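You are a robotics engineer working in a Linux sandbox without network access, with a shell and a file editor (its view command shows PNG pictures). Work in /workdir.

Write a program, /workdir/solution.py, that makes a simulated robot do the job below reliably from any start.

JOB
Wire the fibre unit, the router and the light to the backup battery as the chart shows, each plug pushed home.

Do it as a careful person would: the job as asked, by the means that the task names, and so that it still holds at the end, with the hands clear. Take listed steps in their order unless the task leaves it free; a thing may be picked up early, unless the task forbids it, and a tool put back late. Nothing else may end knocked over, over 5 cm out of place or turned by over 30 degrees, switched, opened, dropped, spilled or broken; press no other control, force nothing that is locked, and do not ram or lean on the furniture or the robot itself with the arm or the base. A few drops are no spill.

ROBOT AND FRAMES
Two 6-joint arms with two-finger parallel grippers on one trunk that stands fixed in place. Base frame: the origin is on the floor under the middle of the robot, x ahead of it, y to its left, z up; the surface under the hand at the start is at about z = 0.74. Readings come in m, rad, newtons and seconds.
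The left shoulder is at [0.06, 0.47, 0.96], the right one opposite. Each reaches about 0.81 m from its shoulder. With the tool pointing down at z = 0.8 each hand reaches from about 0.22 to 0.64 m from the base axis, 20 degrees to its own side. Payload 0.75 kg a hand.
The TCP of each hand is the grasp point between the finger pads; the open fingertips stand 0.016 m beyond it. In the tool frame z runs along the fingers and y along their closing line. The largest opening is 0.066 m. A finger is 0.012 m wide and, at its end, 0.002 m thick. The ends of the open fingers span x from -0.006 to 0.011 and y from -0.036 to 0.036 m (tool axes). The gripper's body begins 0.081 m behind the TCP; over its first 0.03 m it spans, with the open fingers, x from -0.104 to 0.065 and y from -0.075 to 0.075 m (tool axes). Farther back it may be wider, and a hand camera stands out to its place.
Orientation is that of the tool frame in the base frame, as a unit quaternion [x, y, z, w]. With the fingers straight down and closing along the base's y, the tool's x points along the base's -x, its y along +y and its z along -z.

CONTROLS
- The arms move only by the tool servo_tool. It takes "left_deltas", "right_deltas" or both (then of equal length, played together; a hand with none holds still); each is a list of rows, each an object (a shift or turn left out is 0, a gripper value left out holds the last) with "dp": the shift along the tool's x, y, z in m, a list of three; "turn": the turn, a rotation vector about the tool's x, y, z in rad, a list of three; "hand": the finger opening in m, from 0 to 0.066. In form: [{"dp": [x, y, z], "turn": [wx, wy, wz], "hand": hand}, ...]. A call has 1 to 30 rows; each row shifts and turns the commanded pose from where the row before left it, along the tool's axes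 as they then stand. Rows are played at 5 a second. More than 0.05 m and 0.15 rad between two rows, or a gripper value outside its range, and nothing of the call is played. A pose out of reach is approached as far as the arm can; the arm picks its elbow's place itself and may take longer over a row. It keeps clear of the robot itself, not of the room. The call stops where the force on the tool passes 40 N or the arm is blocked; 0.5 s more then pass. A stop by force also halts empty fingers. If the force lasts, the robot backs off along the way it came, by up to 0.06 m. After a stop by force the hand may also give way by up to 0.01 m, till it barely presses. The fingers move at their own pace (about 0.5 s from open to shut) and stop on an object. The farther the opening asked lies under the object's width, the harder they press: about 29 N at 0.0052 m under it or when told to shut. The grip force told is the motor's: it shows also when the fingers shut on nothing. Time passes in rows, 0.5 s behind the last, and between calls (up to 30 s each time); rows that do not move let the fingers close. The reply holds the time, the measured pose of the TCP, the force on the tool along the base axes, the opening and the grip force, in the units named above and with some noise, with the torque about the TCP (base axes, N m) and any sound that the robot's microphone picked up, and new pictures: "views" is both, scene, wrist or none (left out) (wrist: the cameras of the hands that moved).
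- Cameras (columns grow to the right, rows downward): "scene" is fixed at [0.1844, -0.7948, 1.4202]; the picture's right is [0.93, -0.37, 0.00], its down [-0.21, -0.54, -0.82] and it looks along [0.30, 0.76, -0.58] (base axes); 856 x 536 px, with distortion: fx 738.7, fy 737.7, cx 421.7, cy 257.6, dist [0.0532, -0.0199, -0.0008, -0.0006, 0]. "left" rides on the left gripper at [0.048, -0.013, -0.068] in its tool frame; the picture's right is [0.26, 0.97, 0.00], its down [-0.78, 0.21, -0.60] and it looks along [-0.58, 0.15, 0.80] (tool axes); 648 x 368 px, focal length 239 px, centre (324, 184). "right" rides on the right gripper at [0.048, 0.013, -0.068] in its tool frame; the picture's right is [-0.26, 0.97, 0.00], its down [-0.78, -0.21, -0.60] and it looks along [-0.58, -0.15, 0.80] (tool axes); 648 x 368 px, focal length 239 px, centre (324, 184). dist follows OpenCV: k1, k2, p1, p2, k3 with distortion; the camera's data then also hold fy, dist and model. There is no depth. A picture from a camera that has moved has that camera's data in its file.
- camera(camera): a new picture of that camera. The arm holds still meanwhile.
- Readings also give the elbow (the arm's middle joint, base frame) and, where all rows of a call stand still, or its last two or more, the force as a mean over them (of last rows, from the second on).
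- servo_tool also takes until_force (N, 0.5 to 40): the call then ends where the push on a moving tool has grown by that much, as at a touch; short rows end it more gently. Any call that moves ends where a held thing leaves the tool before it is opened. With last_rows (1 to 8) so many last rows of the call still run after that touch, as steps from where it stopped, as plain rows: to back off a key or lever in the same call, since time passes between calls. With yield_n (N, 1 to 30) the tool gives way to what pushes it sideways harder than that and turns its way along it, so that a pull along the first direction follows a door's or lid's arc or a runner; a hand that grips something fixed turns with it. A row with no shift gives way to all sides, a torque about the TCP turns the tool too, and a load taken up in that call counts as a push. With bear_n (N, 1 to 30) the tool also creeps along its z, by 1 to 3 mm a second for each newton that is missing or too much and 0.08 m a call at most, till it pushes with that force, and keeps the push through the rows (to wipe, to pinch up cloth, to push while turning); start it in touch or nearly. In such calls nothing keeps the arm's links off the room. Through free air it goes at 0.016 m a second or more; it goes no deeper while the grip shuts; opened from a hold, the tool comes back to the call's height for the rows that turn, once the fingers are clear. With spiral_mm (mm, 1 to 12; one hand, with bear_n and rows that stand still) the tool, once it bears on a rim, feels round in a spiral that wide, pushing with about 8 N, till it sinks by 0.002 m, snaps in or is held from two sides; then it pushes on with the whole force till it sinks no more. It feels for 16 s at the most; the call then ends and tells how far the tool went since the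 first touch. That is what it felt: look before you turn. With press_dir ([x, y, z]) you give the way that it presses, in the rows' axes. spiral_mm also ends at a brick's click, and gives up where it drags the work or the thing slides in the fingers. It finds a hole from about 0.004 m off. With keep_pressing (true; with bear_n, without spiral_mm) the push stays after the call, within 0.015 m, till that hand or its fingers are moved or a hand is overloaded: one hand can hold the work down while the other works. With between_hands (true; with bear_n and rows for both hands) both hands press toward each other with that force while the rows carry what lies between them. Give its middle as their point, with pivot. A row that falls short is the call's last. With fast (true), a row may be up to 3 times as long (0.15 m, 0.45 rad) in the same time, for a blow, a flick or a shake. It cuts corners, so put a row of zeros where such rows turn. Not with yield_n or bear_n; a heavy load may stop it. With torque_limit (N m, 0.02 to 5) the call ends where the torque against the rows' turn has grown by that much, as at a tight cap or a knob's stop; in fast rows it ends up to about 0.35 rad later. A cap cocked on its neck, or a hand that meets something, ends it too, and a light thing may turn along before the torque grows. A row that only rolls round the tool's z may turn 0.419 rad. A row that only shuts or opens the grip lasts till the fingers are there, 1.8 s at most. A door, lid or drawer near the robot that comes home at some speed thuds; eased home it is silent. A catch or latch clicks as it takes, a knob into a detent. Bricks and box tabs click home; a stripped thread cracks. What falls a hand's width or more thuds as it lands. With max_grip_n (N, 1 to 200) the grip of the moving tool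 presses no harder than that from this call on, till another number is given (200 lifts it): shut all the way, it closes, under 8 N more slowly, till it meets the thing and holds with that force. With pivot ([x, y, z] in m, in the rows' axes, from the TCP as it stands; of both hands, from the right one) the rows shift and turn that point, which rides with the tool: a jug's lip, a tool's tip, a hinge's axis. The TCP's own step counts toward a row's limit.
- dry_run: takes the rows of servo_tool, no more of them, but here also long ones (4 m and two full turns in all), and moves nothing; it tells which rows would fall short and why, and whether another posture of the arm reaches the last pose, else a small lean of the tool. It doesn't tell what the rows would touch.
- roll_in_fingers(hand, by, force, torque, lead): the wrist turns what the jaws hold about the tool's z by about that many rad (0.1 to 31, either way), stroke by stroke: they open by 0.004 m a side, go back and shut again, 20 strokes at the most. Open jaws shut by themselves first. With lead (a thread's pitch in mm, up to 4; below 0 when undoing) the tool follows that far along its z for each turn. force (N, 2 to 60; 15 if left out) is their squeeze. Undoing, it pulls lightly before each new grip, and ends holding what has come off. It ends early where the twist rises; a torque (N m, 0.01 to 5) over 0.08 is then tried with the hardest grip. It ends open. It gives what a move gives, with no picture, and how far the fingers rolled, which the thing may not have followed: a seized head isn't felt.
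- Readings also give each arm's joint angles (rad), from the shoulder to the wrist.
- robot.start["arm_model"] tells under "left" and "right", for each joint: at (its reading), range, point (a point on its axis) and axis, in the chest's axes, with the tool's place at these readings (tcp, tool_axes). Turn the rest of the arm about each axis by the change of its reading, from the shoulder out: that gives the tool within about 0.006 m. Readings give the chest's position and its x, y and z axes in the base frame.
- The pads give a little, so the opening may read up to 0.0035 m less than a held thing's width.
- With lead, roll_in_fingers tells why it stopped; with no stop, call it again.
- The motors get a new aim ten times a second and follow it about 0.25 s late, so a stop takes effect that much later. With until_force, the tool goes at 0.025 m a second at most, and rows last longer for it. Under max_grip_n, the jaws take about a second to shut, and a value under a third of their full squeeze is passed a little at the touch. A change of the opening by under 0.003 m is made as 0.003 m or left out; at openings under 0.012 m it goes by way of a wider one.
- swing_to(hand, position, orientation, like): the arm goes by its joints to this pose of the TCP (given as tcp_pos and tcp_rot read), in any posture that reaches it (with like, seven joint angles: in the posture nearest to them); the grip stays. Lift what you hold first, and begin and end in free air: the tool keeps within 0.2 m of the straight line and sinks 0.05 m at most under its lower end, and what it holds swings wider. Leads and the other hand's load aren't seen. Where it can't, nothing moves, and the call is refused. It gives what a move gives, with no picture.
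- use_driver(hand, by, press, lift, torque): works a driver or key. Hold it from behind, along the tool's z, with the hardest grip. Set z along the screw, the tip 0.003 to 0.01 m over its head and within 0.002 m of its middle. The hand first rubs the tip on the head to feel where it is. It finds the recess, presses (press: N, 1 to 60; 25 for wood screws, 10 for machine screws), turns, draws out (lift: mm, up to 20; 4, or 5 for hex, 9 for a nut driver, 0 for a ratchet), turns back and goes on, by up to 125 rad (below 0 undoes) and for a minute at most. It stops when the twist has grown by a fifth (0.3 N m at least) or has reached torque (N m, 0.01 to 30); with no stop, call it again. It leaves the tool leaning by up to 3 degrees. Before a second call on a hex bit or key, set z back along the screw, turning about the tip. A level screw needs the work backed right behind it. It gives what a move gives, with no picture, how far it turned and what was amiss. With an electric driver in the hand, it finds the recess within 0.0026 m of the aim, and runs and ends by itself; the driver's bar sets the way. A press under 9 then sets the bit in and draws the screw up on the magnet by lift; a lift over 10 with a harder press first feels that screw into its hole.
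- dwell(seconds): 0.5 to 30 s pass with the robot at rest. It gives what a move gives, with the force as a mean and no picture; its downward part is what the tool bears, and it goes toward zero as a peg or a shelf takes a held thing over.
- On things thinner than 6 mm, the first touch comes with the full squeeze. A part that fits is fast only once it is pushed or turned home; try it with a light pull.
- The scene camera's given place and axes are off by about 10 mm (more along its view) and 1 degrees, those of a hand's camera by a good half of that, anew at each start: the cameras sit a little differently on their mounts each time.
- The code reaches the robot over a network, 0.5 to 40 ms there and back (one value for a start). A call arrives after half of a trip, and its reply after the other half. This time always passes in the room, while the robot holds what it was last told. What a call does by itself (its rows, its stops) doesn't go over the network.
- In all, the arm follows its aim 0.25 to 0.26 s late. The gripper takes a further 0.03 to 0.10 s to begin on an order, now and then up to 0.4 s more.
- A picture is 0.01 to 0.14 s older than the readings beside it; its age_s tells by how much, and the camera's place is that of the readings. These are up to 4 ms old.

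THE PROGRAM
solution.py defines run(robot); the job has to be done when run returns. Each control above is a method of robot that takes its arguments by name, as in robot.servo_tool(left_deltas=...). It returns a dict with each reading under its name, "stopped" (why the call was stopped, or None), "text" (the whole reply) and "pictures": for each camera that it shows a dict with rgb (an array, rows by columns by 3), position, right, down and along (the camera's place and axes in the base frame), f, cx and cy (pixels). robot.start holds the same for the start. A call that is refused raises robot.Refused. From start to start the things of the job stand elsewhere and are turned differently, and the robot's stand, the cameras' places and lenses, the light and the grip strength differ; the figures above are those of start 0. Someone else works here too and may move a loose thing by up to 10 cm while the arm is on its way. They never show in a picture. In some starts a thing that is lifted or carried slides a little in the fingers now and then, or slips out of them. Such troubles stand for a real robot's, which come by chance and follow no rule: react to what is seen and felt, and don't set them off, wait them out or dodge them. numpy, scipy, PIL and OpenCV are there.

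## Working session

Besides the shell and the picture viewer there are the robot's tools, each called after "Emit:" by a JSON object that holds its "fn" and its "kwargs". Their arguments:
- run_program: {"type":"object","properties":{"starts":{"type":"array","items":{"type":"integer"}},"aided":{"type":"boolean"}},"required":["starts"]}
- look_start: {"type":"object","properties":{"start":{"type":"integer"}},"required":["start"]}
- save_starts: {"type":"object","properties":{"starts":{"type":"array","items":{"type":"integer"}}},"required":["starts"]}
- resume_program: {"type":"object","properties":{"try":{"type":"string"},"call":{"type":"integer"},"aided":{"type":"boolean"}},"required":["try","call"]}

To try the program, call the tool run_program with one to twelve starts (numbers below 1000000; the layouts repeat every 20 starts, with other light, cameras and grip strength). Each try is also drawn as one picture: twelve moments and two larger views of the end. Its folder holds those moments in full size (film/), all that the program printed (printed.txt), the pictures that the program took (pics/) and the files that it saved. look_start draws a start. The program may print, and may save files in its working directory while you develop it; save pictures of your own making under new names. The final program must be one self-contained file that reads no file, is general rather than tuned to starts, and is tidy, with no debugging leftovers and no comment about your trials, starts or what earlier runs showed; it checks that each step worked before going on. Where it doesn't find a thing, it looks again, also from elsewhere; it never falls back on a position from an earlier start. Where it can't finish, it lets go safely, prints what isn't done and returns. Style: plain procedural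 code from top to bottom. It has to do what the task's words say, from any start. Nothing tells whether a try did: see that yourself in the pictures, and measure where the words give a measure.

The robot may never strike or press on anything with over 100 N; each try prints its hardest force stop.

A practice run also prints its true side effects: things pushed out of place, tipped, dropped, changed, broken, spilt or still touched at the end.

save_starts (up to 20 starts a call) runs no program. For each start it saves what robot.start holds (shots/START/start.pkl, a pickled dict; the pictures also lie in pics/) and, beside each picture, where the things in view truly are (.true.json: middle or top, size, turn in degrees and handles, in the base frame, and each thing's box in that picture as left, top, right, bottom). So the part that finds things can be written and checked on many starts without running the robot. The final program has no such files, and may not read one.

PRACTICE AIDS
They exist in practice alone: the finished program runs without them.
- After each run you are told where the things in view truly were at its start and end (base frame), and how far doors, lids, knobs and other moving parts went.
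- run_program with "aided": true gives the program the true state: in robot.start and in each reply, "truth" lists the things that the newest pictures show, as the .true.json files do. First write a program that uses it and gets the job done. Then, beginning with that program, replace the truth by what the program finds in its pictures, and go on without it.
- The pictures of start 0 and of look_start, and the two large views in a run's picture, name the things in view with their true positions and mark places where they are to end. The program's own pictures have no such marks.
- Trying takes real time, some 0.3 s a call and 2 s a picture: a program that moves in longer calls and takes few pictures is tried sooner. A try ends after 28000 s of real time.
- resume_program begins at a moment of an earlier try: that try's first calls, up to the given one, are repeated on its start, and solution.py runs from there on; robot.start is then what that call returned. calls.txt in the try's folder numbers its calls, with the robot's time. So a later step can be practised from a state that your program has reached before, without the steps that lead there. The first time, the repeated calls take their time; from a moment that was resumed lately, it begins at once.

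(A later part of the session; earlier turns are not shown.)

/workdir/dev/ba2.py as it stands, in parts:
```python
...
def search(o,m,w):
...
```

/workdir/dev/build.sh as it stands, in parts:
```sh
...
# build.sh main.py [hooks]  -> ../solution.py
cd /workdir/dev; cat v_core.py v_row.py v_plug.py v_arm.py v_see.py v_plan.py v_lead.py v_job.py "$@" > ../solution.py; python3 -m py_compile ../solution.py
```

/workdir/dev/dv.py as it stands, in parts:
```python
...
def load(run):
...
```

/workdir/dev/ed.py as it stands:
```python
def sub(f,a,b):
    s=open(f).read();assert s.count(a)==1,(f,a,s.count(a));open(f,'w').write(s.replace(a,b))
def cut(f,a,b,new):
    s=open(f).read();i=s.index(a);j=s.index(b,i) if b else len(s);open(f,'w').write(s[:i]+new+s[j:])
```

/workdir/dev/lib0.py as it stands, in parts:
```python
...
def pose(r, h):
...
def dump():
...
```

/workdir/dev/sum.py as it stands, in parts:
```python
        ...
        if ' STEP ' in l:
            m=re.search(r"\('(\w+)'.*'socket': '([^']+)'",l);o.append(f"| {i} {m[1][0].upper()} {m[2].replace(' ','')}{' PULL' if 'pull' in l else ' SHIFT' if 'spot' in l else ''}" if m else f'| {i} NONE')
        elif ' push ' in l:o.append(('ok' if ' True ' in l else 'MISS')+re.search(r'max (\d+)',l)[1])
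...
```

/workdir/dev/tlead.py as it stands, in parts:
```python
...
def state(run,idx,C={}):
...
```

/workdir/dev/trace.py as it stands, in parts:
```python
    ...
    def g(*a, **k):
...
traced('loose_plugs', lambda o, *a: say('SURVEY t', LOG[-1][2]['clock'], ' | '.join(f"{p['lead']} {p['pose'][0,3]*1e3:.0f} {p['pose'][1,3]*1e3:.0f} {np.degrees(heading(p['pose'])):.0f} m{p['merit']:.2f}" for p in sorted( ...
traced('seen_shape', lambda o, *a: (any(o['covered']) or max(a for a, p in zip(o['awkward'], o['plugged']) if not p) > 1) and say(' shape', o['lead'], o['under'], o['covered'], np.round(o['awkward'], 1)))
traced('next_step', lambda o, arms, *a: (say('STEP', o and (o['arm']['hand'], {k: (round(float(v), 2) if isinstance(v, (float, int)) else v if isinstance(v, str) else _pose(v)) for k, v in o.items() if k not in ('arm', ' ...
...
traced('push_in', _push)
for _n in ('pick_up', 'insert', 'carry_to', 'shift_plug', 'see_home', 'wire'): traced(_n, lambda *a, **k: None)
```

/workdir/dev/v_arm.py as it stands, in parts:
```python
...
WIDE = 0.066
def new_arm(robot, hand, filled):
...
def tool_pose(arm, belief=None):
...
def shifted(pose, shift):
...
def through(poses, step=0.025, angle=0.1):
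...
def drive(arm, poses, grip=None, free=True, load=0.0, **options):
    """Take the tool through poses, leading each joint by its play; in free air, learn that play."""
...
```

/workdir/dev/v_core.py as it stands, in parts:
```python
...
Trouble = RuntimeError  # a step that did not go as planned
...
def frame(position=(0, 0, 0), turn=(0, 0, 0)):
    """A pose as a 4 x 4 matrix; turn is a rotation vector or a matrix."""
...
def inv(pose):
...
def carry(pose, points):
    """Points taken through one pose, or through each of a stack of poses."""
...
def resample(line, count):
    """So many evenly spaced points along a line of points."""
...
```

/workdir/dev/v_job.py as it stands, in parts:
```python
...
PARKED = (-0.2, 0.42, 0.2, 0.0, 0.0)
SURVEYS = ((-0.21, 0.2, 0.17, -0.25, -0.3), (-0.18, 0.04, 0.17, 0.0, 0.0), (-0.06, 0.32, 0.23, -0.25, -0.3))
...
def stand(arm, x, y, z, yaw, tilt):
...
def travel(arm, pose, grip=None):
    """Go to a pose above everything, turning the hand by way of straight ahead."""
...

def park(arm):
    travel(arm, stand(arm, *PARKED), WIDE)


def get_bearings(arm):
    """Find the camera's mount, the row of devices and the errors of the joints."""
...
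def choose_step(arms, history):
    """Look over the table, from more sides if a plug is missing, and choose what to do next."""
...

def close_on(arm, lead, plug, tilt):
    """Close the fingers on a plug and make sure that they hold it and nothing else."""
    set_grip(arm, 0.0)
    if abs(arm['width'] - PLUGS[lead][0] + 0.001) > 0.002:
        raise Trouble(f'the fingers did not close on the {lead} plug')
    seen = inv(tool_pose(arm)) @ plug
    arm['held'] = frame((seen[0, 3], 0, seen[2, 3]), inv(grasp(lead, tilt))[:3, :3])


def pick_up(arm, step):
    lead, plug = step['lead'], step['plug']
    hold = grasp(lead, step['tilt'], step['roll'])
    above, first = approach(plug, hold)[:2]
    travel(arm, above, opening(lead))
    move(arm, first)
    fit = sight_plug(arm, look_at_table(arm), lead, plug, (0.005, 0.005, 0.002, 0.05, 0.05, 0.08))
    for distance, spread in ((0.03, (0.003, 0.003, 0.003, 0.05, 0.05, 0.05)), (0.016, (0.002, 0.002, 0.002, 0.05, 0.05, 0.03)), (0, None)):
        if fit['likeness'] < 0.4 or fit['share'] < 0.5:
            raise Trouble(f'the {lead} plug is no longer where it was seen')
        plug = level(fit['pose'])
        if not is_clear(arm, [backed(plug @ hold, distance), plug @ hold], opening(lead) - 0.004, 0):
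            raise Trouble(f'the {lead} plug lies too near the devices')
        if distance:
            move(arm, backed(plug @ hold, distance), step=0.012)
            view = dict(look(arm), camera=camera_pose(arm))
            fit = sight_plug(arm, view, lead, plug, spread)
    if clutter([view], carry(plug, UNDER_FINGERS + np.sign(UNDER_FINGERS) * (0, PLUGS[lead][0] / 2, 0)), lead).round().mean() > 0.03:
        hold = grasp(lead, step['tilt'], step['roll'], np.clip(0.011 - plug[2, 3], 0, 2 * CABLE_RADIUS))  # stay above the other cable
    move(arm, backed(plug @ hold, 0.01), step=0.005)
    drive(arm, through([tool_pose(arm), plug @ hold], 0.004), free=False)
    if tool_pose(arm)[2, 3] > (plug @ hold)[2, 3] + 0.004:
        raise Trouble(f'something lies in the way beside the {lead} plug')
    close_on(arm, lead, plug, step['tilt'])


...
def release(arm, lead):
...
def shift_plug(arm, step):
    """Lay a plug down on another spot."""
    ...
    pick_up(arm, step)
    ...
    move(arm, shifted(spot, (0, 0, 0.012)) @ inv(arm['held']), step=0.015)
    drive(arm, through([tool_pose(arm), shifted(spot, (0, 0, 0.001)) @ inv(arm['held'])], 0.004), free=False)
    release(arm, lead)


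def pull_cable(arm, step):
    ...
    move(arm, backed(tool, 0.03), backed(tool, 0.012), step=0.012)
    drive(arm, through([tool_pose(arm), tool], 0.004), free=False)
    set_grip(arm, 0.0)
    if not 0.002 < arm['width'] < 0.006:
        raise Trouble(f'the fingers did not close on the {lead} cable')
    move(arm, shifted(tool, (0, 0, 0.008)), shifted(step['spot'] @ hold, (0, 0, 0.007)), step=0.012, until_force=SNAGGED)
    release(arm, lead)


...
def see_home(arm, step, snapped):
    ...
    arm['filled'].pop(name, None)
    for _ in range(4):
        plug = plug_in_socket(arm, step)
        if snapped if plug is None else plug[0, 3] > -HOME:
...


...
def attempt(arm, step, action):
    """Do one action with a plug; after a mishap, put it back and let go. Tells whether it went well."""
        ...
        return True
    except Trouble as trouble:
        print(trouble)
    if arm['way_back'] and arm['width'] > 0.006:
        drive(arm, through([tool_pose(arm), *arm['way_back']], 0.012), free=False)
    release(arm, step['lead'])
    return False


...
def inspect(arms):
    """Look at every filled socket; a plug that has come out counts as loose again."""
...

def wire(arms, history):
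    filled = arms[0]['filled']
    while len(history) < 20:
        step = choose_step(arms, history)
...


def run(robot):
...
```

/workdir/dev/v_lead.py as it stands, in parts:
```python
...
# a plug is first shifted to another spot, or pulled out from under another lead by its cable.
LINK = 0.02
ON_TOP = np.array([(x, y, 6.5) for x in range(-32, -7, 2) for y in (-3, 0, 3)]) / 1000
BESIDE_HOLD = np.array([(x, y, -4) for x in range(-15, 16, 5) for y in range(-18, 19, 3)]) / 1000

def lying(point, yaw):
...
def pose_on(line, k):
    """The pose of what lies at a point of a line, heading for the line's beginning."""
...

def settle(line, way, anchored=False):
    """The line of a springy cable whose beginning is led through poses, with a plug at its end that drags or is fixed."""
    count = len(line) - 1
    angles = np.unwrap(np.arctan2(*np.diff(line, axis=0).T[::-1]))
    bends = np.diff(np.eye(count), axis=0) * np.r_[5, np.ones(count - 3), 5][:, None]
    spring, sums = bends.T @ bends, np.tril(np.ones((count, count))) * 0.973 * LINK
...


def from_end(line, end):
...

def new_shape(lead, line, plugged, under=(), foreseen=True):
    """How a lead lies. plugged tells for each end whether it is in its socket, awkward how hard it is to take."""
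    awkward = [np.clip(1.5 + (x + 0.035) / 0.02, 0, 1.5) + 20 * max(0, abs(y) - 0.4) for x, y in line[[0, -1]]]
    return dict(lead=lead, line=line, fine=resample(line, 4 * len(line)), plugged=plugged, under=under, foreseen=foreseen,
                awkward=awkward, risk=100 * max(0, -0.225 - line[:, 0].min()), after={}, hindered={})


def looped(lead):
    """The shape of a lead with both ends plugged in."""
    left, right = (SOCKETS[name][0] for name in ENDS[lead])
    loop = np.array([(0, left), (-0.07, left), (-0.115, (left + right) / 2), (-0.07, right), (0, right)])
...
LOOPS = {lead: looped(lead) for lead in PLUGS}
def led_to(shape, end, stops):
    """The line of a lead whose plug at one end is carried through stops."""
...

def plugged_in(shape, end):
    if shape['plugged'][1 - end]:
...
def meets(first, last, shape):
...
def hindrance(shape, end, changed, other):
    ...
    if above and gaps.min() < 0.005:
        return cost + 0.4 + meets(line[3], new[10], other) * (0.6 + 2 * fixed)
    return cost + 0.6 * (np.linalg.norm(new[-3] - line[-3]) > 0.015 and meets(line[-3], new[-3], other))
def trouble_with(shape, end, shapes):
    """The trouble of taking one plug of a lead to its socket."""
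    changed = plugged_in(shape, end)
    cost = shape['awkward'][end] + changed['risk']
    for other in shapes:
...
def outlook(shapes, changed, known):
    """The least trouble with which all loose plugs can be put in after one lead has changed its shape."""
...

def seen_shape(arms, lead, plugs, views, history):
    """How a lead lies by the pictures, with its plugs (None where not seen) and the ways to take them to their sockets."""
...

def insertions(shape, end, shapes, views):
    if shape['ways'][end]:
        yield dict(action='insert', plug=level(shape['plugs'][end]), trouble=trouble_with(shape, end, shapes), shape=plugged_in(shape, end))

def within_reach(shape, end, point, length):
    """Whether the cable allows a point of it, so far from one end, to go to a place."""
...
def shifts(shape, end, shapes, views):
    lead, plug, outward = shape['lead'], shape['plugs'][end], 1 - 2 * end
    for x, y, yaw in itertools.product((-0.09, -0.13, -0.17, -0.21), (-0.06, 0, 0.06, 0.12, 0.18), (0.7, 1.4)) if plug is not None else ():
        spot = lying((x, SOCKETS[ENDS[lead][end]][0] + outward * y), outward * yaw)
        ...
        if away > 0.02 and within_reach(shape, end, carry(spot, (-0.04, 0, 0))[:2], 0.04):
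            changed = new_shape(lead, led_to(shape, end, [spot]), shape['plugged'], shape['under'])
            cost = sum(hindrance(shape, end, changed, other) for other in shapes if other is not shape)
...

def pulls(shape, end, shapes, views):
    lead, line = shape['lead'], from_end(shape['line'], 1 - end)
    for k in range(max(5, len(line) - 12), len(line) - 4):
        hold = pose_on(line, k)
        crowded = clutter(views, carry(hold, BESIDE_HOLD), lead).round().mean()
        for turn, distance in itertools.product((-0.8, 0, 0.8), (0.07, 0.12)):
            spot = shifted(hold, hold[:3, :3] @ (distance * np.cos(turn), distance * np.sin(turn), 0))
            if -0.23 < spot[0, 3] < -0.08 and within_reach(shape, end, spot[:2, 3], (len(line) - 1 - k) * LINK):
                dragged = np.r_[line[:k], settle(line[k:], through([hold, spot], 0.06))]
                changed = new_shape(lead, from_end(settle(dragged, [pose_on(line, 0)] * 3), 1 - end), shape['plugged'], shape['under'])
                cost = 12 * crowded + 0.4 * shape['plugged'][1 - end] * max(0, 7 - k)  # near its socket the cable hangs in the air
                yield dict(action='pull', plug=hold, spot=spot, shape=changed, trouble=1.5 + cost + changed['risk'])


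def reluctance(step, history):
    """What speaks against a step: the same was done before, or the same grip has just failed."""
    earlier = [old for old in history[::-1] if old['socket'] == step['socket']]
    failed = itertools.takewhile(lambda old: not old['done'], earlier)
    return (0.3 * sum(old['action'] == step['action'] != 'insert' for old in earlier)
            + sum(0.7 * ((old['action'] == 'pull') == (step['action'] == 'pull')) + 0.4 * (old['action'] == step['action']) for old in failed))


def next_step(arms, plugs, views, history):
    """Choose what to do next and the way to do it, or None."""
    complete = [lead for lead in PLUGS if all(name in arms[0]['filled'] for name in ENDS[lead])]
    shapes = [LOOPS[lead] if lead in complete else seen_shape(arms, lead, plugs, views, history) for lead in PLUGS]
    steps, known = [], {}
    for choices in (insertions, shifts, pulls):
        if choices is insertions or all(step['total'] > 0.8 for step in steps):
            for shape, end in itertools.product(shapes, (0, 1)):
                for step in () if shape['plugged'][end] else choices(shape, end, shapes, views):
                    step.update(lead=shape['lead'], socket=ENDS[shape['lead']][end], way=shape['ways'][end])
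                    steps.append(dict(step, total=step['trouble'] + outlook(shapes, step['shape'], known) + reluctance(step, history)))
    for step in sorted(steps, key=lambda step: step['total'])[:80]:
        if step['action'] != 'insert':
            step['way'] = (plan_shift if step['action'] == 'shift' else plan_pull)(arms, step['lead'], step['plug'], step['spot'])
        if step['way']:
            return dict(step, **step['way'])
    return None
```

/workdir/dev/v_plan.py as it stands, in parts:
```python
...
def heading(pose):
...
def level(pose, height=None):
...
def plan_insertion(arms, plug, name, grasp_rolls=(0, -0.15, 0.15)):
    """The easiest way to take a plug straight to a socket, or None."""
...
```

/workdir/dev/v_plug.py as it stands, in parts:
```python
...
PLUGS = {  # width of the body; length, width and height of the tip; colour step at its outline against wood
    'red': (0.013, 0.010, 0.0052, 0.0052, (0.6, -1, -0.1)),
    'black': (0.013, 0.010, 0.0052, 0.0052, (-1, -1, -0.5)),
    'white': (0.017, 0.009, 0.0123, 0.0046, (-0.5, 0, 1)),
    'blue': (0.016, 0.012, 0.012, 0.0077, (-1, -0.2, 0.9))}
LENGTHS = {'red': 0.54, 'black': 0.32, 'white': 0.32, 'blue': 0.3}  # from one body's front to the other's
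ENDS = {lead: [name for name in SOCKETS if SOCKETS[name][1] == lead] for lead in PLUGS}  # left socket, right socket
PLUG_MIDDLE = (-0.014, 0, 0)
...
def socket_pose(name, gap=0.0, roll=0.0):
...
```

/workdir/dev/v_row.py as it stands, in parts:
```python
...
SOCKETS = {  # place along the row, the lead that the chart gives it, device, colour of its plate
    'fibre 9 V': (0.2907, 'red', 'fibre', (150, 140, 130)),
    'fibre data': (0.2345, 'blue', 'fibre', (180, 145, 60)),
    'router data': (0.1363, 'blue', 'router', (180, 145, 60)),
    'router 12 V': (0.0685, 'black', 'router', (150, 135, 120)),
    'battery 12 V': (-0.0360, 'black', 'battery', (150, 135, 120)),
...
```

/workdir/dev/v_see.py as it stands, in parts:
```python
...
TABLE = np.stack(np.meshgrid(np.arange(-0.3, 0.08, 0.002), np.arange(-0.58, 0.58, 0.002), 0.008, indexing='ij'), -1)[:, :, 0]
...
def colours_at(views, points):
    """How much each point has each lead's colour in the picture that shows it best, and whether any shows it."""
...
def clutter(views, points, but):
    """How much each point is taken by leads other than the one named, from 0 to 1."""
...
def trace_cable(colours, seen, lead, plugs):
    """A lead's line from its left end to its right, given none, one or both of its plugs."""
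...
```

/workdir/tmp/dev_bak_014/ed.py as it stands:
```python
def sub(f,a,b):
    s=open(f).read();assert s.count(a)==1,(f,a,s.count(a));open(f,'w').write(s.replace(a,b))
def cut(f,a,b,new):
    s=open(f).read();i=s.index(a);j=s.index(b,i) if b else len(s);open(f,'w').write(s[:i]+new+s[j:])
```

View /workdir/tmp/a.png

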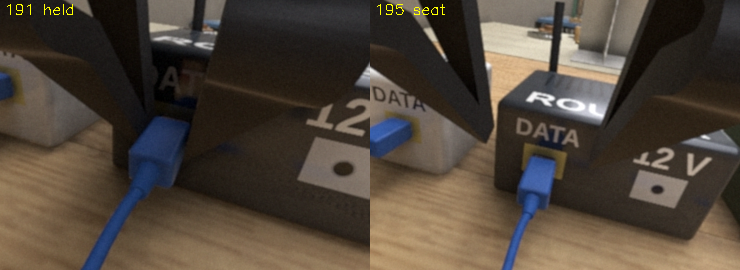

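```bash
cd /workdir/dev && cat tlead.py && cat > e1.py <<'E'
from ed import *
f='v_lead.py'
cut(f,'def new_shape(','def looped(','''def new_shape(lead, line, plugged, under=(), foreseen=True):
    """How a lead lies. For each end: whether it is in its socket, how hard it is to take, and whether it points backwards."""
    awkward = [np.clip(1.5 + (x + 0.035) / 0.02, 0, 1.5) + 20 * max(0, abs(y) - 0.4) for x, y in line[[0, -1]]]
    angles = bearings(line) - 2 * np.pi * np.round(bearings(line).mean() / (2 * np.pi) + 0.25)
    return dict(lead=lead, line=line, fine=resample(line, 4 * len(line)), plugged=plugged, under=under, foreseen=foreseen,
                awkward=awkward, wound=np.abs((angles[0] + np.pi, angles[-1])) > 2.6, after={}, hindered={},
                risk=100 * max(0, FRONT_EDGE + 0.035 - line[:, 0].min()))


''')
sub(f,'''def settle(line''','''def bearings(line):
    return np.unwrap(np.arctan2(*np.diff(line, axis=0).T[::-1]))


def settle(line''')
sub(f,'''    count = len(line) - 1
    angles = np.unwrap(np.arctan2(*np.diff(line, axis=0).T[::-1]))
''','''    count, angles = len(line) - 1, bearings(line)
''')
sub(f,'LINK = 0.02\n','LINK = 0.02\nFRONT_EDGE = -0.258\n')
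sub(f,"cost = shape['awkward'][end] + changed['risk']","cost = shape['awkward'][end] + 2.5 * shape['wound'][end] + changed['risk']")
cut(f,'def seen_shape(','def insertions(','''def rate_ends(arms, shape, plugs):
    """Add to a shape the way to take each of its loose plugs to its socket, and how hard that is."""
    shape['ways'] = [None if plug is None or plugged else plan_insertion(arms, level(plug), name)
                     for plug, plugged, name in zip(plugs, shape['plugged'], ENDS[shape['lead']])]
    shape['awkward'] = [0.4 * way['cost'] if way else 1.5 for way in shape['ways']]
    return shape


def reluctance(action, socket, history):
    """What speaks against an action: the same was done before, or the same grip has just failed."""
    earlier = [old for old in history[::-1] if old['socket'] == socket]
    failed = itertools.takewhile(lambda old: not old['done'], earlier)
    return (0.3 * sum(old['action'] == action != 'insert' for old in earlier)
            + sum(0.7 * ((old['action'] == 'pull') == (action == 'pull')) + 0.4 * (old['action'] == action) for old in failed))


def seen_shape(arms, lead, plugs, views, history):
    """How a lead lies by the pictures, with its plugs (None where not seen)."""
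    plugged = tuple(name in arms[0]['filled'] for name in ENDS[lead])
    poses = [socket_pose(name) for name in ENDS[lead] if name in arms[0]['filled']] + [plug['pose'] for plug in plugs if plug['lead'] == lead]
    colours, seen = colours_at(views, TABLE * (1, 1, 0.4))
    line, path = trace_cable(colours, seen, lead, poses)
    flip = plugged[1] if any(plugged) else line[0, 1] < line[-1, 1]
    since = {step['lead'] for step in itertools.takewhile(lambda step: step['lead'] != lead, (s for s in history[::-1] if s['done']))}
    under = [other for other in PLUGS if other != lead and (other in since or colours[other].ravel()[path].max() > 0.7)]
    shape = new_shape(lead, from_end(resample(line, round(LENGTHS[lead] / LINK) + 1), flip), plugged, under, False)
    shape['plugs'] = from_end((poses + [None, None])[:2], flip)
    shape['covered'] = [plug is None or clutter(views, carry(plug, ON_TOP), lead).round().mean() > 0.06 for plug in shape['plugs']]
    rate_ends(arms, shape, shape['plugs'])
    for end, name in enumerate(ENDS[lead]):
        shape['awkward'][end] += 3 * shape['covered'][end] + reluctance('insert', name, history)
    return shape


''')
sub(f,"trouble=trouble_with(shape, end, shapes), shape=plugged_in(shape, end))","way=shape['ways'][end],\n                   trouble=trouble_with(shape, end, shapes), shape=plugged_in(shape, end))")
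cut(f,'def pulls(',None,'''def pulls(shape, end, shapes, views):
    lead, line, anchored = shape['lead'], from_end(shape['line'], 1 - end), shape['plugged'][1 - end]
    riders = sum(other['lead'] in shape['under'] and not any(other['plugged']) and cdist(line, other['fine']).min() < 0.012 for other in shapes)
    for k in range(max(5, len(line) - 12), len(line) - 4):
        hold = pose_on(line, k)
        crowded = clutter(views, carry(hold, BESIDE_HOLD), lead).round().mean()
        for turn, distance in itertools.product((-0.8, 0, 0.8), (0.07, 0.12)):
            spot = shifted(hold, hold[:3, :3] @ (distance * np.cos(turn), distance * np.sin(turn), 0))
            if FRONT_EDGE + 0.03 < spot[0, 3] < -0.08 and within_reach(shape, end, spot[:2, 3], (len(line) - 1 - k) * LINK):
                way = through([hold, spot], 0.04)
                ahead = settle(line[k::-1], [pose @ frame(turn=(0, 0, np.pi)) for pose in way], anchored)
                changed = new_shape(lead, from_end(np.r_[ahead[:0:-1], settle(line[k:], way)], 1 - end), shape['plugged'], shape['under'])
                cost = 12 * crowded + 0.5 * riders + 0.4 * anchored * max(0, 7 - k)  # near its socket the cable hangs in the air
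                yield dict(action='pull', plug=hold, spot=spot, shape=changed, trouble=1.5 + cost + changed['risk'])


def next_step(arms, plugs, views, history):
    """Choose what to do next and the way to do it, or None."""
    complete = [lead for lead in PLUGS if all(name in arms[0]['filled'] for name in ENDS[lead])]
    shapes = [LOOPS[lead] if lead in complete else seen_shape(arms, lead, plugs, views, history) for lead in PLUGS]
    steps, known = [], {}
    for choices in (insertions, shifts, pulls):
        if choices is insertions or all(step['total'] > 0.8 for step in steps):
            for shape, end in itertools.product(shapes, (0, 1)):
                for step in () if shape['plugged'][end] else choices(shape, end, shapes, views):
                    step.update(lead=shape['lead'], socket=ENDS[shape['lead']][end])
                    step['trouble'] += (choices is not insertions) * reluctance(step['action'], step['socket'], history)
                    steps.append(dict(step, total=step['trouble'] + outlook(shapes, step['shape'], known)))
    best = min((step for step in steps if 'way' in step), key=lambda step: step['total'], default=dict(total=np.inf))
    for step in sorted(steps, key=lambda step: step['total'])[:120]:
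        if step['total'] >= best['total']:
            break
        step['way'] = (plan_shift if step['action'] == 'shift' else plan_pull)(arms, step['lead'], step['plug'], step['spot'])
        if step['way']:
            step['shape'] = rate_ends(arms, dict(step['shape']), [pose_on(from_end(step['shape']['line'], end), 0) for end in (0, 1)])
            step['total'] = step['trouble'] + outlook(shapes, step['shape'], {})
            best = min(best, step, key=lambda step: step['total'])
    return dict(best, **best['way']) if 'way' in best else None
''')
f='v_job.py'
sub(f,'0.002 < arm[\'width\'] < 0.006','0.0008 < arm[\'width\'] < 0.006')
sub(f,"shifted(tool, (0, 0, 0.008)), shifted(step['spot'] @ hold, (0, 0, 0.007))","shifted(tool, (0, 0, 0.015)), shifted(step['spot'] @ hold, (0, 0, 0.012))")
sub(f,'''    drive(arm, through([tool_pose(arm), plug @ hold], 0.004), free=False)
    if tool_pose(arm)[2, 3] > (plug @ hold)[2, 3] + 0.004:
        raise Trouble(f'something lies in the way beside the {lead} plug')
    close_on(arm, lead, plug, step['tilt'])
''','''    if not lower_to(arm, plug @ hold):
        raise Trouble(f'something lies in the way beside the {lead} plug')
    rise = PLUGS[lead][0] / 2 * abs(np.sin(step['roll']))  # leaning fingers tip the plug onto its edge
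    close_on(arm, lead, shifted(plug, (0, 0, rise)), step['tilt'])
''')
sub(f,'''def close_on(''','''def lower_to(arm, pose):
    """Go the last bit down toward the table; tells whether the tool got there."""
    for extra in (0, 0.002):
        drive(arm, through([tool_pose(arm), shifted(pose, (0, 0, -extra))], 0.004), free=False)
        if tool_pose(arm)[2, 3] < pose[2, 3] + 0.002:
            break
    return tool_pose(arm)[2, 3] < pose[2, 3] + 0.004


def close_on(''')
sub(f,"drive(arm, through([tool_pose(arm), shifted(spot, (0, 0, 0.001)) @ inv(arm['held'])], 0.004), free=False)","lower_to(arm, shifted(spot, (0, 0, 0.001)) @ inv(arm['held']))")
sub(f,"drive(arm, through([tool_pose(arm), tool], 0.004), free=False)","lower_to(arm, tool)")
sub(f,'for _ in range(4):\n        plug = plug_in_socket','for _ in range(7):\n        plug = plug_in_socket')
sub(f,'len(history) < 20','len(history) < 30')
sub('trace.py',"(any(o['covered']) or max","(max")
E
python3 e1.py && ./build.sh hooks.py trace.py; python3 - <<'E'
import pickle
L=pickle.load(open('/workdir/runs/013_start39/log.pkl','rb'))
print([L[i][2]['left_grip_width'] for i in (49,50,51,52)])
E
```

```text
# python3 tlead.py RUN:idx,.. -> planner's choice at recorded surveys, drawn on the mosaic
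exec(open("mos.py").read().split("if __name__=='__main__':\n    T=[];C")[0])
import re,time,collections
COL=dict(red=(0,0,255),black=(0,200,0),white=(255,255,255),blue=(255,100,0))
def px(line):return np.c_[(G[0,0,1]-line[:,1])/.00125,(G[0,0,0]-line[:,0])/.00125].astype(np.int32)
def state(run,idx,C={}):
    if run not in C:C.clear();C[run]=load(run)
    L,N=C[run];ns=[n for n in N if n['kind']=='table' and idx-16<=n['index']<=idx]
    l=[l for l in open(glob.glob(f'/workdir/runs/{run}*')[0]+'/out.txt') if l.startswith(f'{idx} SURVEY')][0]
    plugs=[dict(lead=m[0],pose=frame((float(m[1])/1e3,float(m[2])/1e3,.0065),(0,0,np.radians(float(m[3])))),merit=float(m[4])) for m in re.findall(r'(red|black|white|blue) (-?\d+) (-?\d+) (-?\d+) m([\d.]+)',l)]
    arms=[[n['arm'] for n in ns if n['arm']['hand']==h][-1] for h in('left','right')]
    return L,N,arms,plugs,[tview(L,n) for n in ns]
SH=[];_s=seen_shape
def seen_shape(*a):SH.append(_s(*a));return SH[-1]
if __name__=='__main__':
  T=[]
  for a in sys.argv[1:]:
    run,ids=a.split(':')
    for idx in map(int,ids.split(',')):
        L,N,arms,plugs,views=state(run,idx);SH.clear();t=time.time()
        st=next_step(arms,plugs,views,[dict(lead=SOCKETS[n][1],socket=n,action='insert',done=True) for n in arms[0]['filled']]);im=mosaic(L,N,idx)
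        for s in SH:cv2.polylines(im,[px(s['line'])],False,(0,255,255),1)
        if st:
            cv2.polylines(im,[px(st['shape']['line'])],False,COL[st['lead']],2);cv2.circle(im,tuple(px(st['plug'][None,:2,3])[0].tolist()),9,(255,0,255),2)
        txt=f"{run[-2:]} {idx} "+(f"{st['action']} {st['socket']} {st['arm']['hand'][0]} {st['trouble']:.1f}/{st['total']:.1f}" if st else 'none')
        cv2.putText(im,txt,(4,218),0,.55,(0,0,0),2);T.append(im)
        print(txt,f'{time.time()-t:.0f}s',' '.join(f"{s['lead']}<{','.join(s['under'])}" for s in SH if s['under']),[ENDS[s['lead']][e] for s in SH for e in(0,1) if s['covered'][e]])
  sheet(T,3)
[0.0124, 0.0124, 0.0, 0.0251]
```

```bash
cd /workdir/dev && python3 - <<'E'
from ed import *
sub('v_lead.py',"step['shape'] = rate_ends(arms, dict(step['shape']), [","rate_ends(arms, step['shape'], [")
sub('v_lead.py',"""for way in shape['ways']]
    return shape
""","""for way in shape['ways']]
""")
E
python3 tlead.py 014_start50:43 014_start51:43 014_start52:43 014_start53:43,179 014_start54:43 014_start55:43 015_start40:43,109,494 015_start42:43 015_start45:43 015_start47:43 015_start48:43 015_start49:43
```

```text
50 43 shift fibre 9 V l 0.8/1.6 8s  []
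51 43 shift router 12 V l 1.5/2.4 7s black<white []
52 43 shift router 12 V l 0.9/1.6 9s  []
53 43 shift router 12 V l 0.9/1.2 10s  []
53 179 shift router 12 V l 0.8/1.2 10s red<blue black<blue white<blue []
54 43 shift router 12 V l 1.1/1.2 8s  []
55 43 shift router 12 V l 1.6/2.2 8s  []
40 43 shift battery 12 V r 1.5/3.6 7s black<white []
40 109 shift router 12 V r 1.8/3.4 8s black<red,white white<black []
40 494 pull battery 12 V r 2.5/3.7 11s red<black,blue black<red,white white<black,blue []
42 43 pull battery 9 V r 1.5/4.6 6s black<red,white,blue []
45 43 shift router 12 V l 0.9/2.3 8s red<black,white []
47 43 shift router 12 V l 1.7/3.7 9s red<white white<red blue<black []
48 43 shift router 12 V l 1.3/2.7 8s black<white white<red []
49 43 shift fibre data l 0.8/1.6 8s  []
```

View /workdir/tmp/a.png

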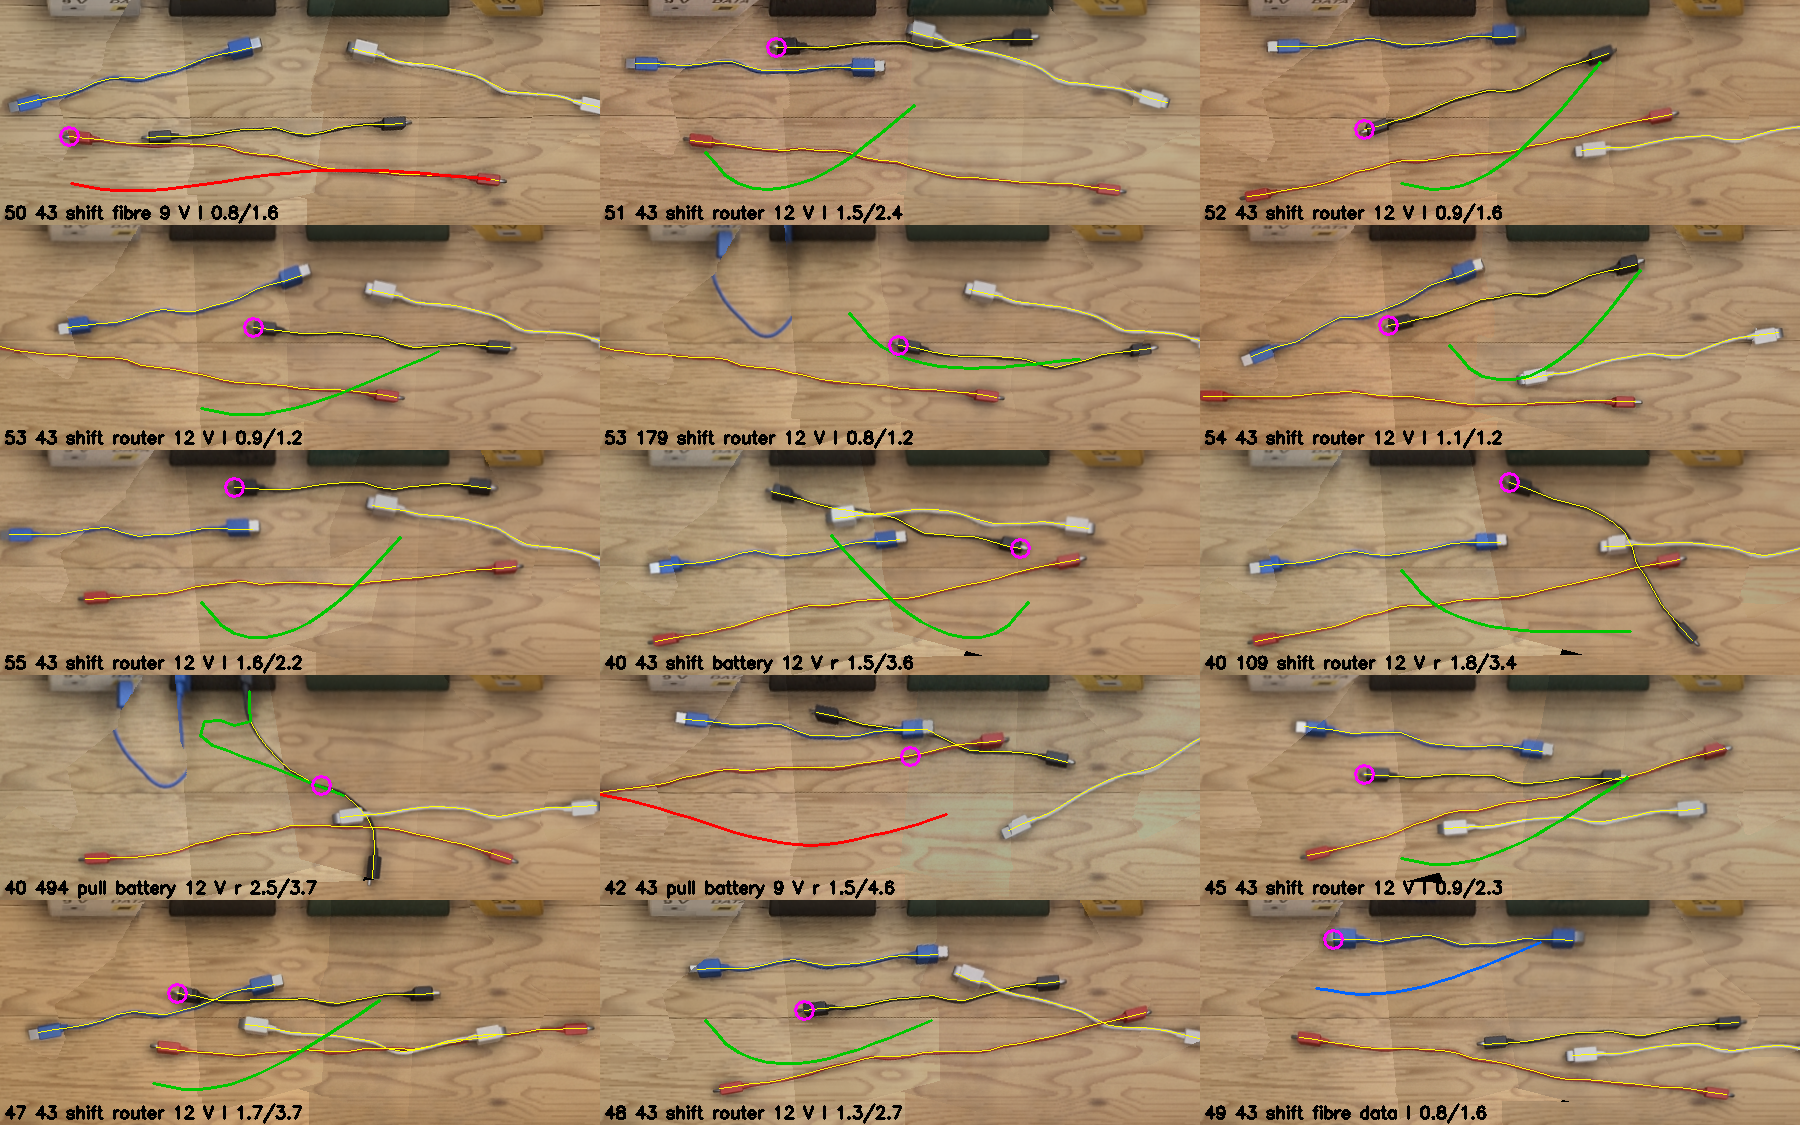

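```bash
cd /workdir/dev && cat > spring.py <<'E'
exec(open("dv.py").read())
import re
for d in sorted(glob.glob(f'/workdir/runs/{sys.argv[1]}_*')):
    ls=open(d+'/out.txt').read().split('\n');N=None
    for i,l in enumerate(ls):
        if ' STEP ' in l and "'spot'" in l:
            N=N or pickle.load(open(d+'/notes.pkl','rb'));n=[n for n in N if n['kind']=='step' and n['index']==int(l.split()[0])][0]
            sp=np.array(re.search(r"'spot': '([^']+)'",l)[1].split(),float);lead=n['lead']
            nxt=[x for x in ls[i+1:] if ' SURVEY ' in x or 'TROUBLE' in x]
            if not nxt or 'TROUBLE' in nxt[0]:continue
            P=np.array([m[1:] for m in re.findall(r'(red|black|white|blue) (-?\d+) (-?\d+) (-?\d+) m',nxt[0]) if m[0]==lead],float)
            o=[]
            for end in(0,1):
                p=pose_on(from_end(n['line'],end),0);q=np.r_[p[:2,3]*1e3,np.degrees(heading(p))]
                if len(P) and q[0]<-5:
                    a=P[np.linalg.norm(P[:,:2]-q[:2],axis=1).argmin()];mine=np.linalg.norm(q[:2]-sp[:2])<3
                    o.append(f"{'*' if mine else ' '}pred {q.round()} got {(a-q).round()}")
            print(d[-2:],l.split()[0],'pull ' if 'pull' in l else 'shift',lead,' | '.join(o))
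E
python3 spring.py '01[345]'
```

```text
39 14 pull  black  pred [-158.  140.   75.] got [ 51. -13.  -8.]
39 68 pull  black  pred [-209.  139.  102.] got [ 86.  -9. -33.]
50 43 shift red *pred [-210.  291.   80.] got [-1.  3.  3.] |  pred [-204. -232.  -96.] got [ -3. -11.  -2.]
51 43 shift black *pred [-170.  248.   40.] got [-7. 26. 28.] |  pred [-111.  -13.  -50.] got [ 7. -1. -4.]
52 43 shift black *pred [-210.   68.   80.] got [-7.  8. 17.] |  pred [ -32. -152.  -28.] got [-2. -6.  3.]
53 43 shift black *pred [-130.    9.   80.] got [ 0. -2. -0.] |  pred [-133. -302.  -86.] got [-0. -6.  5.]
53 179 shift black *pred [-90.   9.  80.] got [-2. -2. -0.] |  pred [-140. -299.  -96.] got [  4. -13.   3.]
53 212 shift black  pred [-75.  83.  65.] got [ 7.  0. -8.] | *pred [-130. -216.  -80.] got [ 0. -4.  0.]
53 419 shift red *pred [-170.  -92.  -80.] got [ 1. -1.  4.]
53 452 shift red *pred [-210.  -92.  -80.] got [ 0. -2.  0.]
53 485 pull  black  pred [-136.   86.   74.] got [ 28. -59. -13.] |  pred [-130. -220.  -81.] got [-36. -53.   7.]
53 559 pull  black  pred [-168.  140.   79.] got [-4. 22. 19.]
54 43 shift black *pred [-130.   68.   80.] got [-3.  2.  6.] |  pred [  -9. -200.  -46.] got [-5. -3.  7.]
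55 43 shift black *pred [-170.  128.   40.] got [-19.  24.  32.] |  pred [ -90. -120.  -43.] got [41. 49. 26.]
59 92 shift black  pred [-156.  131.   75.] got [-2. -3. -6.] | *pred [-130. -156.  -40.] got [-2. -6. -9.]
40 43 shift black  pred [-87.  91.  42.] got [ 53. -28.  10.] | *pred [-170. -156.  -40.] got [-17. -35. -37.]
40 76 shift white  pred [ -87. -132.   85.] got [-14.   7.   7.] | *pred [ -90. -442.  -80.] got [ 0. -2.  0.]
40 109 pull  black  pred [-67.  27.  77.] got [ -26. -106.  -31.] |  pred [-218. -236. -138.] got [125. 157. 184.]
40 446 pull  black  pred [-220. -112. -112.] got [-21.  17. -45.]
40 470 pull  white  pred [-42.  46.  60.] got [-116.  -92.   37.] |  pred [-144. -246. -113.] got [   1. -119.   28.]
40 700 shift red *pred [-170.  -92.  -80.] got [ 3. -1.  6.]
42 43 shift red  pred [-128.  402.   79.] got [ 3. -1.  0.] | *pred [-170.  -92.  -40.] got [ -2.  -7. -13.]
42 76 shift black *pred [-170.  128.   80.] got [-1.  2.  4.] |  pred [ -86. -163.  -63.] got [ 1. -3.  8.]
45 43 shift black *pred [-210.  128.   80.] got [-5.  2.  7.] |  pred [-108. -155.  -57.] got [15.  7.  7.]
47 43 shift black *pred [-210.  188.   80.] got [-3.  2.  7.] |  pred [-106.  -94.  -57.] got [-1. -3.  5.]
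47 128 shift black *pred [-210.  248.   80.] got [0. 4. 3.] |  pred [-175.  -58.  -76.] got [20.  3. 11.]
47 537 pull  red  pred [-213. -133. -116.] got [42. 29. 42.]
48 43 shift black *pred [-130.  248.   40.] got [-5. 14. 20.] |  pred [-131.  -34.  -68.] got [ 9. -6. -3.]
48 76 shift red  pred [-220.  249.  101.] got [-3.  7.  1.] | *pred [-210. -272.  -80.] got [-1. -3. -2.]
49 43 shift blue *pred [-90. 234.  80.] got [-2. -0.  2.] |  pred [-33. -46. -68.] got [ 1. -4.  7.]
```

```bash
cd /workdir/dev && cat > spring2.py <<'E'
exec(open("tlead.py").read().split("if __name__=='__main__':\n  T=[]")[0])
import os
D=[]
if os.path.exists('/workdir/tmp/spring.pkl'):D=pickle.load(open('/workdir/tmp/spring.pkl','rb'))
else:
  for d in sorted(glob.glob(f'/workdir/runs/01[345]_*')):
    ls=open(d+'/out.txt').read().split('\n');run=os.path.basename(d)
    for i,l in enumerate(ls):
        if ' STEP ' in l and "'spot'" in l:
            idx=int(l.split()[0]);g=lambda k:(lambda v:lying(v[:2]/1e3,np.radians(v[3])))(np.array(re.search(rf"'{k}': '([^']+)'",l)[1].split(),float))
            nxt=[x for x in ls[i+1:] if ' SURVEY ' in x or 'TROUBLE' in x]
            if not nxt or 'TROUBLE' in nxt[0]:continue
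            name=re.search(r"'socket': '([^']+)'",l)[1];lead=SOCKETS[name][1];sh=[]
            for j in(idx,int(nxt[0].split()[0])):
                L,N,arms,plugs,views=state(run,j);s=seen_shape(arms,lead,plugs,views,[]);sh.append({k:s[k] for k in('line','plugged','plugs','lead')})
            D.append(dict(id=f'{run[-2:]} {idx}',pull='pull' in l,end=ENDS[lead].index(name),plug=g('plug'),spot=g('spot'),a=sh[0],b=sh[1]))
  pickle.dump(D,open('/workdir/tmp/spring.pkl','wb'))
def err(line,d):
    p=d['b']['plugs'][d['end']]
    if p is None:return '   -    '
    q=pose_on(from_end(line,d['end']),0);return f"{np.linalg.norm(q[:2,3]-p[:2,3])*1e3:3.0f}/{(np.degrees(heading(p)-heading(q))+180)%360-180:4.0f}"
def relax(line,end,n):
    l=from_end(line,1-end);return from_end(settle(l,[pose_on(l,0)]*n),1-end)
for d in D:
    a,end=d['a'],d['end']
    if d['pull']:
        line=from_end(a['line'],1-end);hp=carry(d['plug'],PLUG_MIDDLE);k=np.linalg.norm(line-hp[:2],axis=1).argmin();hold=pose_on(line,k);spot=shifted(hold,carry(d['spot'],PLUG_MIDDLE)-hp)
        way=through([hold,spot],.04);ahead=settle(line[k::-1],[p@frame(turn=(0,0,np.pi)) for p in way],a['plugged'][1-end]);new=from_end(np.r_[ahead[:0:-1],settle(line[k:],way)],1-end)
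    else:new=led_to(a,end,[d['spot']])
    print(d['id'],'pull ' if d['pull'] else 'shift',a['lead'],[err(x,d)+f" {np.linalg.norm(x-d['b']['line'],axis=1).mean()*1e3:3.0f}" for x in(new,relax(new,end,1),relax(new,end,2),relax(new,end,4))])
E
python3 spring2.py
```

```text
39 14 pull  black [' 44/ -29  24', ' 44/  -3  21', ' 57/  -9  26', ' 79/ -23  32']
39 68 pull  black [' 87/   7  49', ' 64/  23  33', ' 50/   6  26', ' 70/ -18  27']
50 43 shift red ['  3/   3   7', '  3/  -5   7', '  3/  -8   7', '  4/  -9   7']
51 43 shift black [' 26/  28  13', ' 11/  -3   9', ' 12/ -11   6', ' 18/ -19   6']
52 43 shift black [' 11/  17   9', '  9/  -7   8', ' 13/ -14  11', ' 18/ -20  14']
53 43 shift black ['  2/  -0   7', '  3/  -4   8', '  3/  -6   8', '  4/  -7   9']
53 179 shift black ['  3/  -0   8', '  3/   1   8', '  3/   1   8', '  3/   1   8']
53 212 shift black ['  4/   0   5', '  4/   7   7', '  5/  10   8', '  7/  12   9']
53 419 shift red ['  1/   4   5', '  1/  -1   5', '  0/  -3   5', '  1/  -4   5']
53 452 shift red ['  2/   0   5', '  2/   0   5', '  2/   0   5', '  3/   1   5']
53 485 pull  black [' 29/  -0  15', ' 30/  -3  13', ' 32/  -6  13', ' 34/ -10  12']
53 559 pull  black [' 68/   6  46', ' 50/  31  28', ' 33/  23  21', ' 22/   8  14']
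54 43 shift black ['  3/   6   9', '  5/  -8  12', '  9/ -13  14', ' 12/ -18  16']
55 43 shift black [' 30/  32  23', '  7/  -1  19', '  3/ -10  17', ' 11/ -19  19']
59 92 shift black ['  6/  -9   9', '  8/  14  12', ' 13/  20  14', ' 17/  26  17']
40 43 shift black [' 39/ -37  50', ' 17/  -3  46', ' 13/   5  42', ' 14/  14  38']
40 76 shift white ['  2/   0   6', '  3/   5   6', '  3/   7   7', '  4/   8   7']
40 109 pull  black [' 29/  -6  28', ' 31/ -11  28', ' 31/ -12  28', ' 32/ -14  29']Traceback (most recent call last):
  File "/workdir/dev/spring2.py", line 28, in <module>
    way=through([hold,spot],.04);ahead=settle(line[k::-1],[p@frame(turn=(0,0,np.pi)) for p in way],a['plugged'][1-end]);new=from_end(np.r_[ahead[:0:-1],settle(line[k:],way)],1-end)
                                                                                                                                                        ~~~~~~^^^^^^^^^^^^^^
  File "<string>", line 29, in settle
    a = empty(shape, dtype, order, device=device)
ValueError: negative dimensions are not allowed
```

```bash
cd /workdir/dev && cat > e1.py <<'E'
from ed import *
f='v_lead.py'
sub(f,'''def plugged_in(shape''','''def sprung_back(shape, end, line):
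    """The shape that a lead takes from a line when the hand lets go of it near one end."""
    line = from_end(line, 1 - end)
    return new_shape(shape['lead'], from_end(settle(line, [pose_on(line, 0)]), 1 - end), shape['plugged'], shape['under'])


def plugged_in(shape''')
sub(f,"changed = new_shape(lead, led_to(shape, end, [spot]), shape['plugged'], shape['under'])","changed = sprung_back(shape, end, led_to(shape, end, [spot]))")
sub(f,"changed = new_shape(lead, from_end(np.r_[ahead[:0:-1], settle(line[k:], way)], 1 - end), shape['plugged'], shape['under'])","changed = sprung_back(shape, end, from_end(np.r_[ahead[:0:-1], settle(line[k:], way)], 1 - end))")
sub(f,"        return cost + 0.4 + meets(","        cost += 0.4 + meets(")
sub(f,"(0.7, 1.4))","(0.9, 1.4))")
f='v_job.py'
sub(f,'''def park(arm):
    travel(arm, stand(arm, *PARKED), WIDE)
''','''def park(arm):
    place = stand(arm, *PARKED)
    if np.linalg.norm(tool_pose(arm)[:3, 3] - place[:3, 3]) > 0.03:
        travel(arm, place, WIDE)
''')
sub(f,'''    except Trouble as trouble:
        print(trouble)
    if arm['way_back'] and arm['width'] > 0.006:
        drive(arm, through([tool_pose(arm), *arm['way_back']], 0.012), free=False)
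    release(arm, step['lead'])
    return False
''','''    except (Trouble, arm['robot'].Refused) as trouble:
        print(trouble)
    try:
        if arm['way_back'] and arm['width'] > 0.006:
            drive(arm, through([tool_pose(arm), *arm['way_back']], 0.012), free=False)
    finally:
        release(arm, step['lead'])
    return False
''')
cut(f,'def wire(',None,'''def take_step(arms, history):
    """Move one plug; after the last one, or if one was heard to come out, look over the sockets."""
    step = choose_step(arms, history)
    if step is None:
        raise Trouble('no loose plug was found that a hand can take')
    history.append(dict(step, done=False))
    history[-1]['done'] = attempt(step['arm'], step, dict(insert=plug_in, shift=shift_plug, pull=pull_cable)[step['action']])
    park(step['arm'])
    if len(arms[0]['filled']) == len(SOCKETS) or any('pop' in arm['heard'] for arm in arms):
        inspect(arms)


def withdraw(arms):
    """Take both hands clear of the work, by a detour if the straight way fails."""
    for arm, detour in itertools.product(arms, (None, *SURVEYS)):
        try:
            if detour and not is_parked(arm):
                travel(arm, stand(arm, *detour))
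            park(arm)
        except (Trouble, arm['robot'].Refused) as trouble:
            print(trouble)


def wire(arms, history):
    mishaps = 0
    while len(arms[0]['filled']) < len(SOCKETS) and len(history) < 30 and mishaps < 4:
        try:
            take_step(arms, history)
        except (Trouble, arms[0]['robot'].Refused) as trouble:
            print(trouble)
            mishaps += 1
            withdraw(arms)


def run(robot):
    filled = {}
    arms = [new_arm(robot, hand, filled) for hand in ('left', 'right')]
    try:
        park(arms[1])
        for arm in arms:
            get_bearings(arm)
            park(arm)
        wire(arms, [])
    except (Trouble, robot.Refused) as trouble:
        print(trouble)
    withdraw(arms)
    missing = [name for name in SOCKETS if name not in filled]
    print('Not wired: ' + ', '.join(missing) if missing else 'All eight plugs are home.')
''')
sub(f,'''def park(arm):
    place = stand(arm, *PARKED)
    if np.linalg.norm(tool_pose(arm)[:3, 3] - place[:3, 3]) > 0.03:
        travel(arm, place, WIDE)
''','''def is_parked(arm):
    return np.linalg.norm((tool_pose(arm) - stand(arm, *PARKED))[:3, 3]) < 0.04


def park(arm):
    if not is_parked(arm):
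        travel(arm, stand(arm, *PARKED), WIDE)
''')
sub('trace.py',"'see_home', 'wire')","'see_home', 'take_step')")
E
python3 e1.py && ./build.sh hooks.py trace.py && python3 tlead.py 014_start51:43 014_start53:43,179  014_start55:43 015_start40:43,109,494 015_start42:43 015_start47:43
```

```text
51 43 shift router 12 V l 2.1/3.0 7s black<white []
53 43 shift router 12 V l 1.0/1.2 14s  []
53 179 insert light 5 V r 0.0/1.2 11s red<blue black<blue white<blue []
55 43 shift router 12 V l 1.7/2.3 8s  []
40 43 shift battery 12 V r 1.5/4.4 7s black<white []
40 109 shift router 12 V r 1.8/3.3 9s black<red,white white<black []
40 494 pull battery 12 V r 2.5/3.0 4s red<black,blue black<red,white white<black,blue []
42 43 pull battery 9 V r 1.5/4.6 7s black<red,white,blue []
47 43 shift router 12 V l 1.7/4.2 10s red<white white<red blue<black []
```

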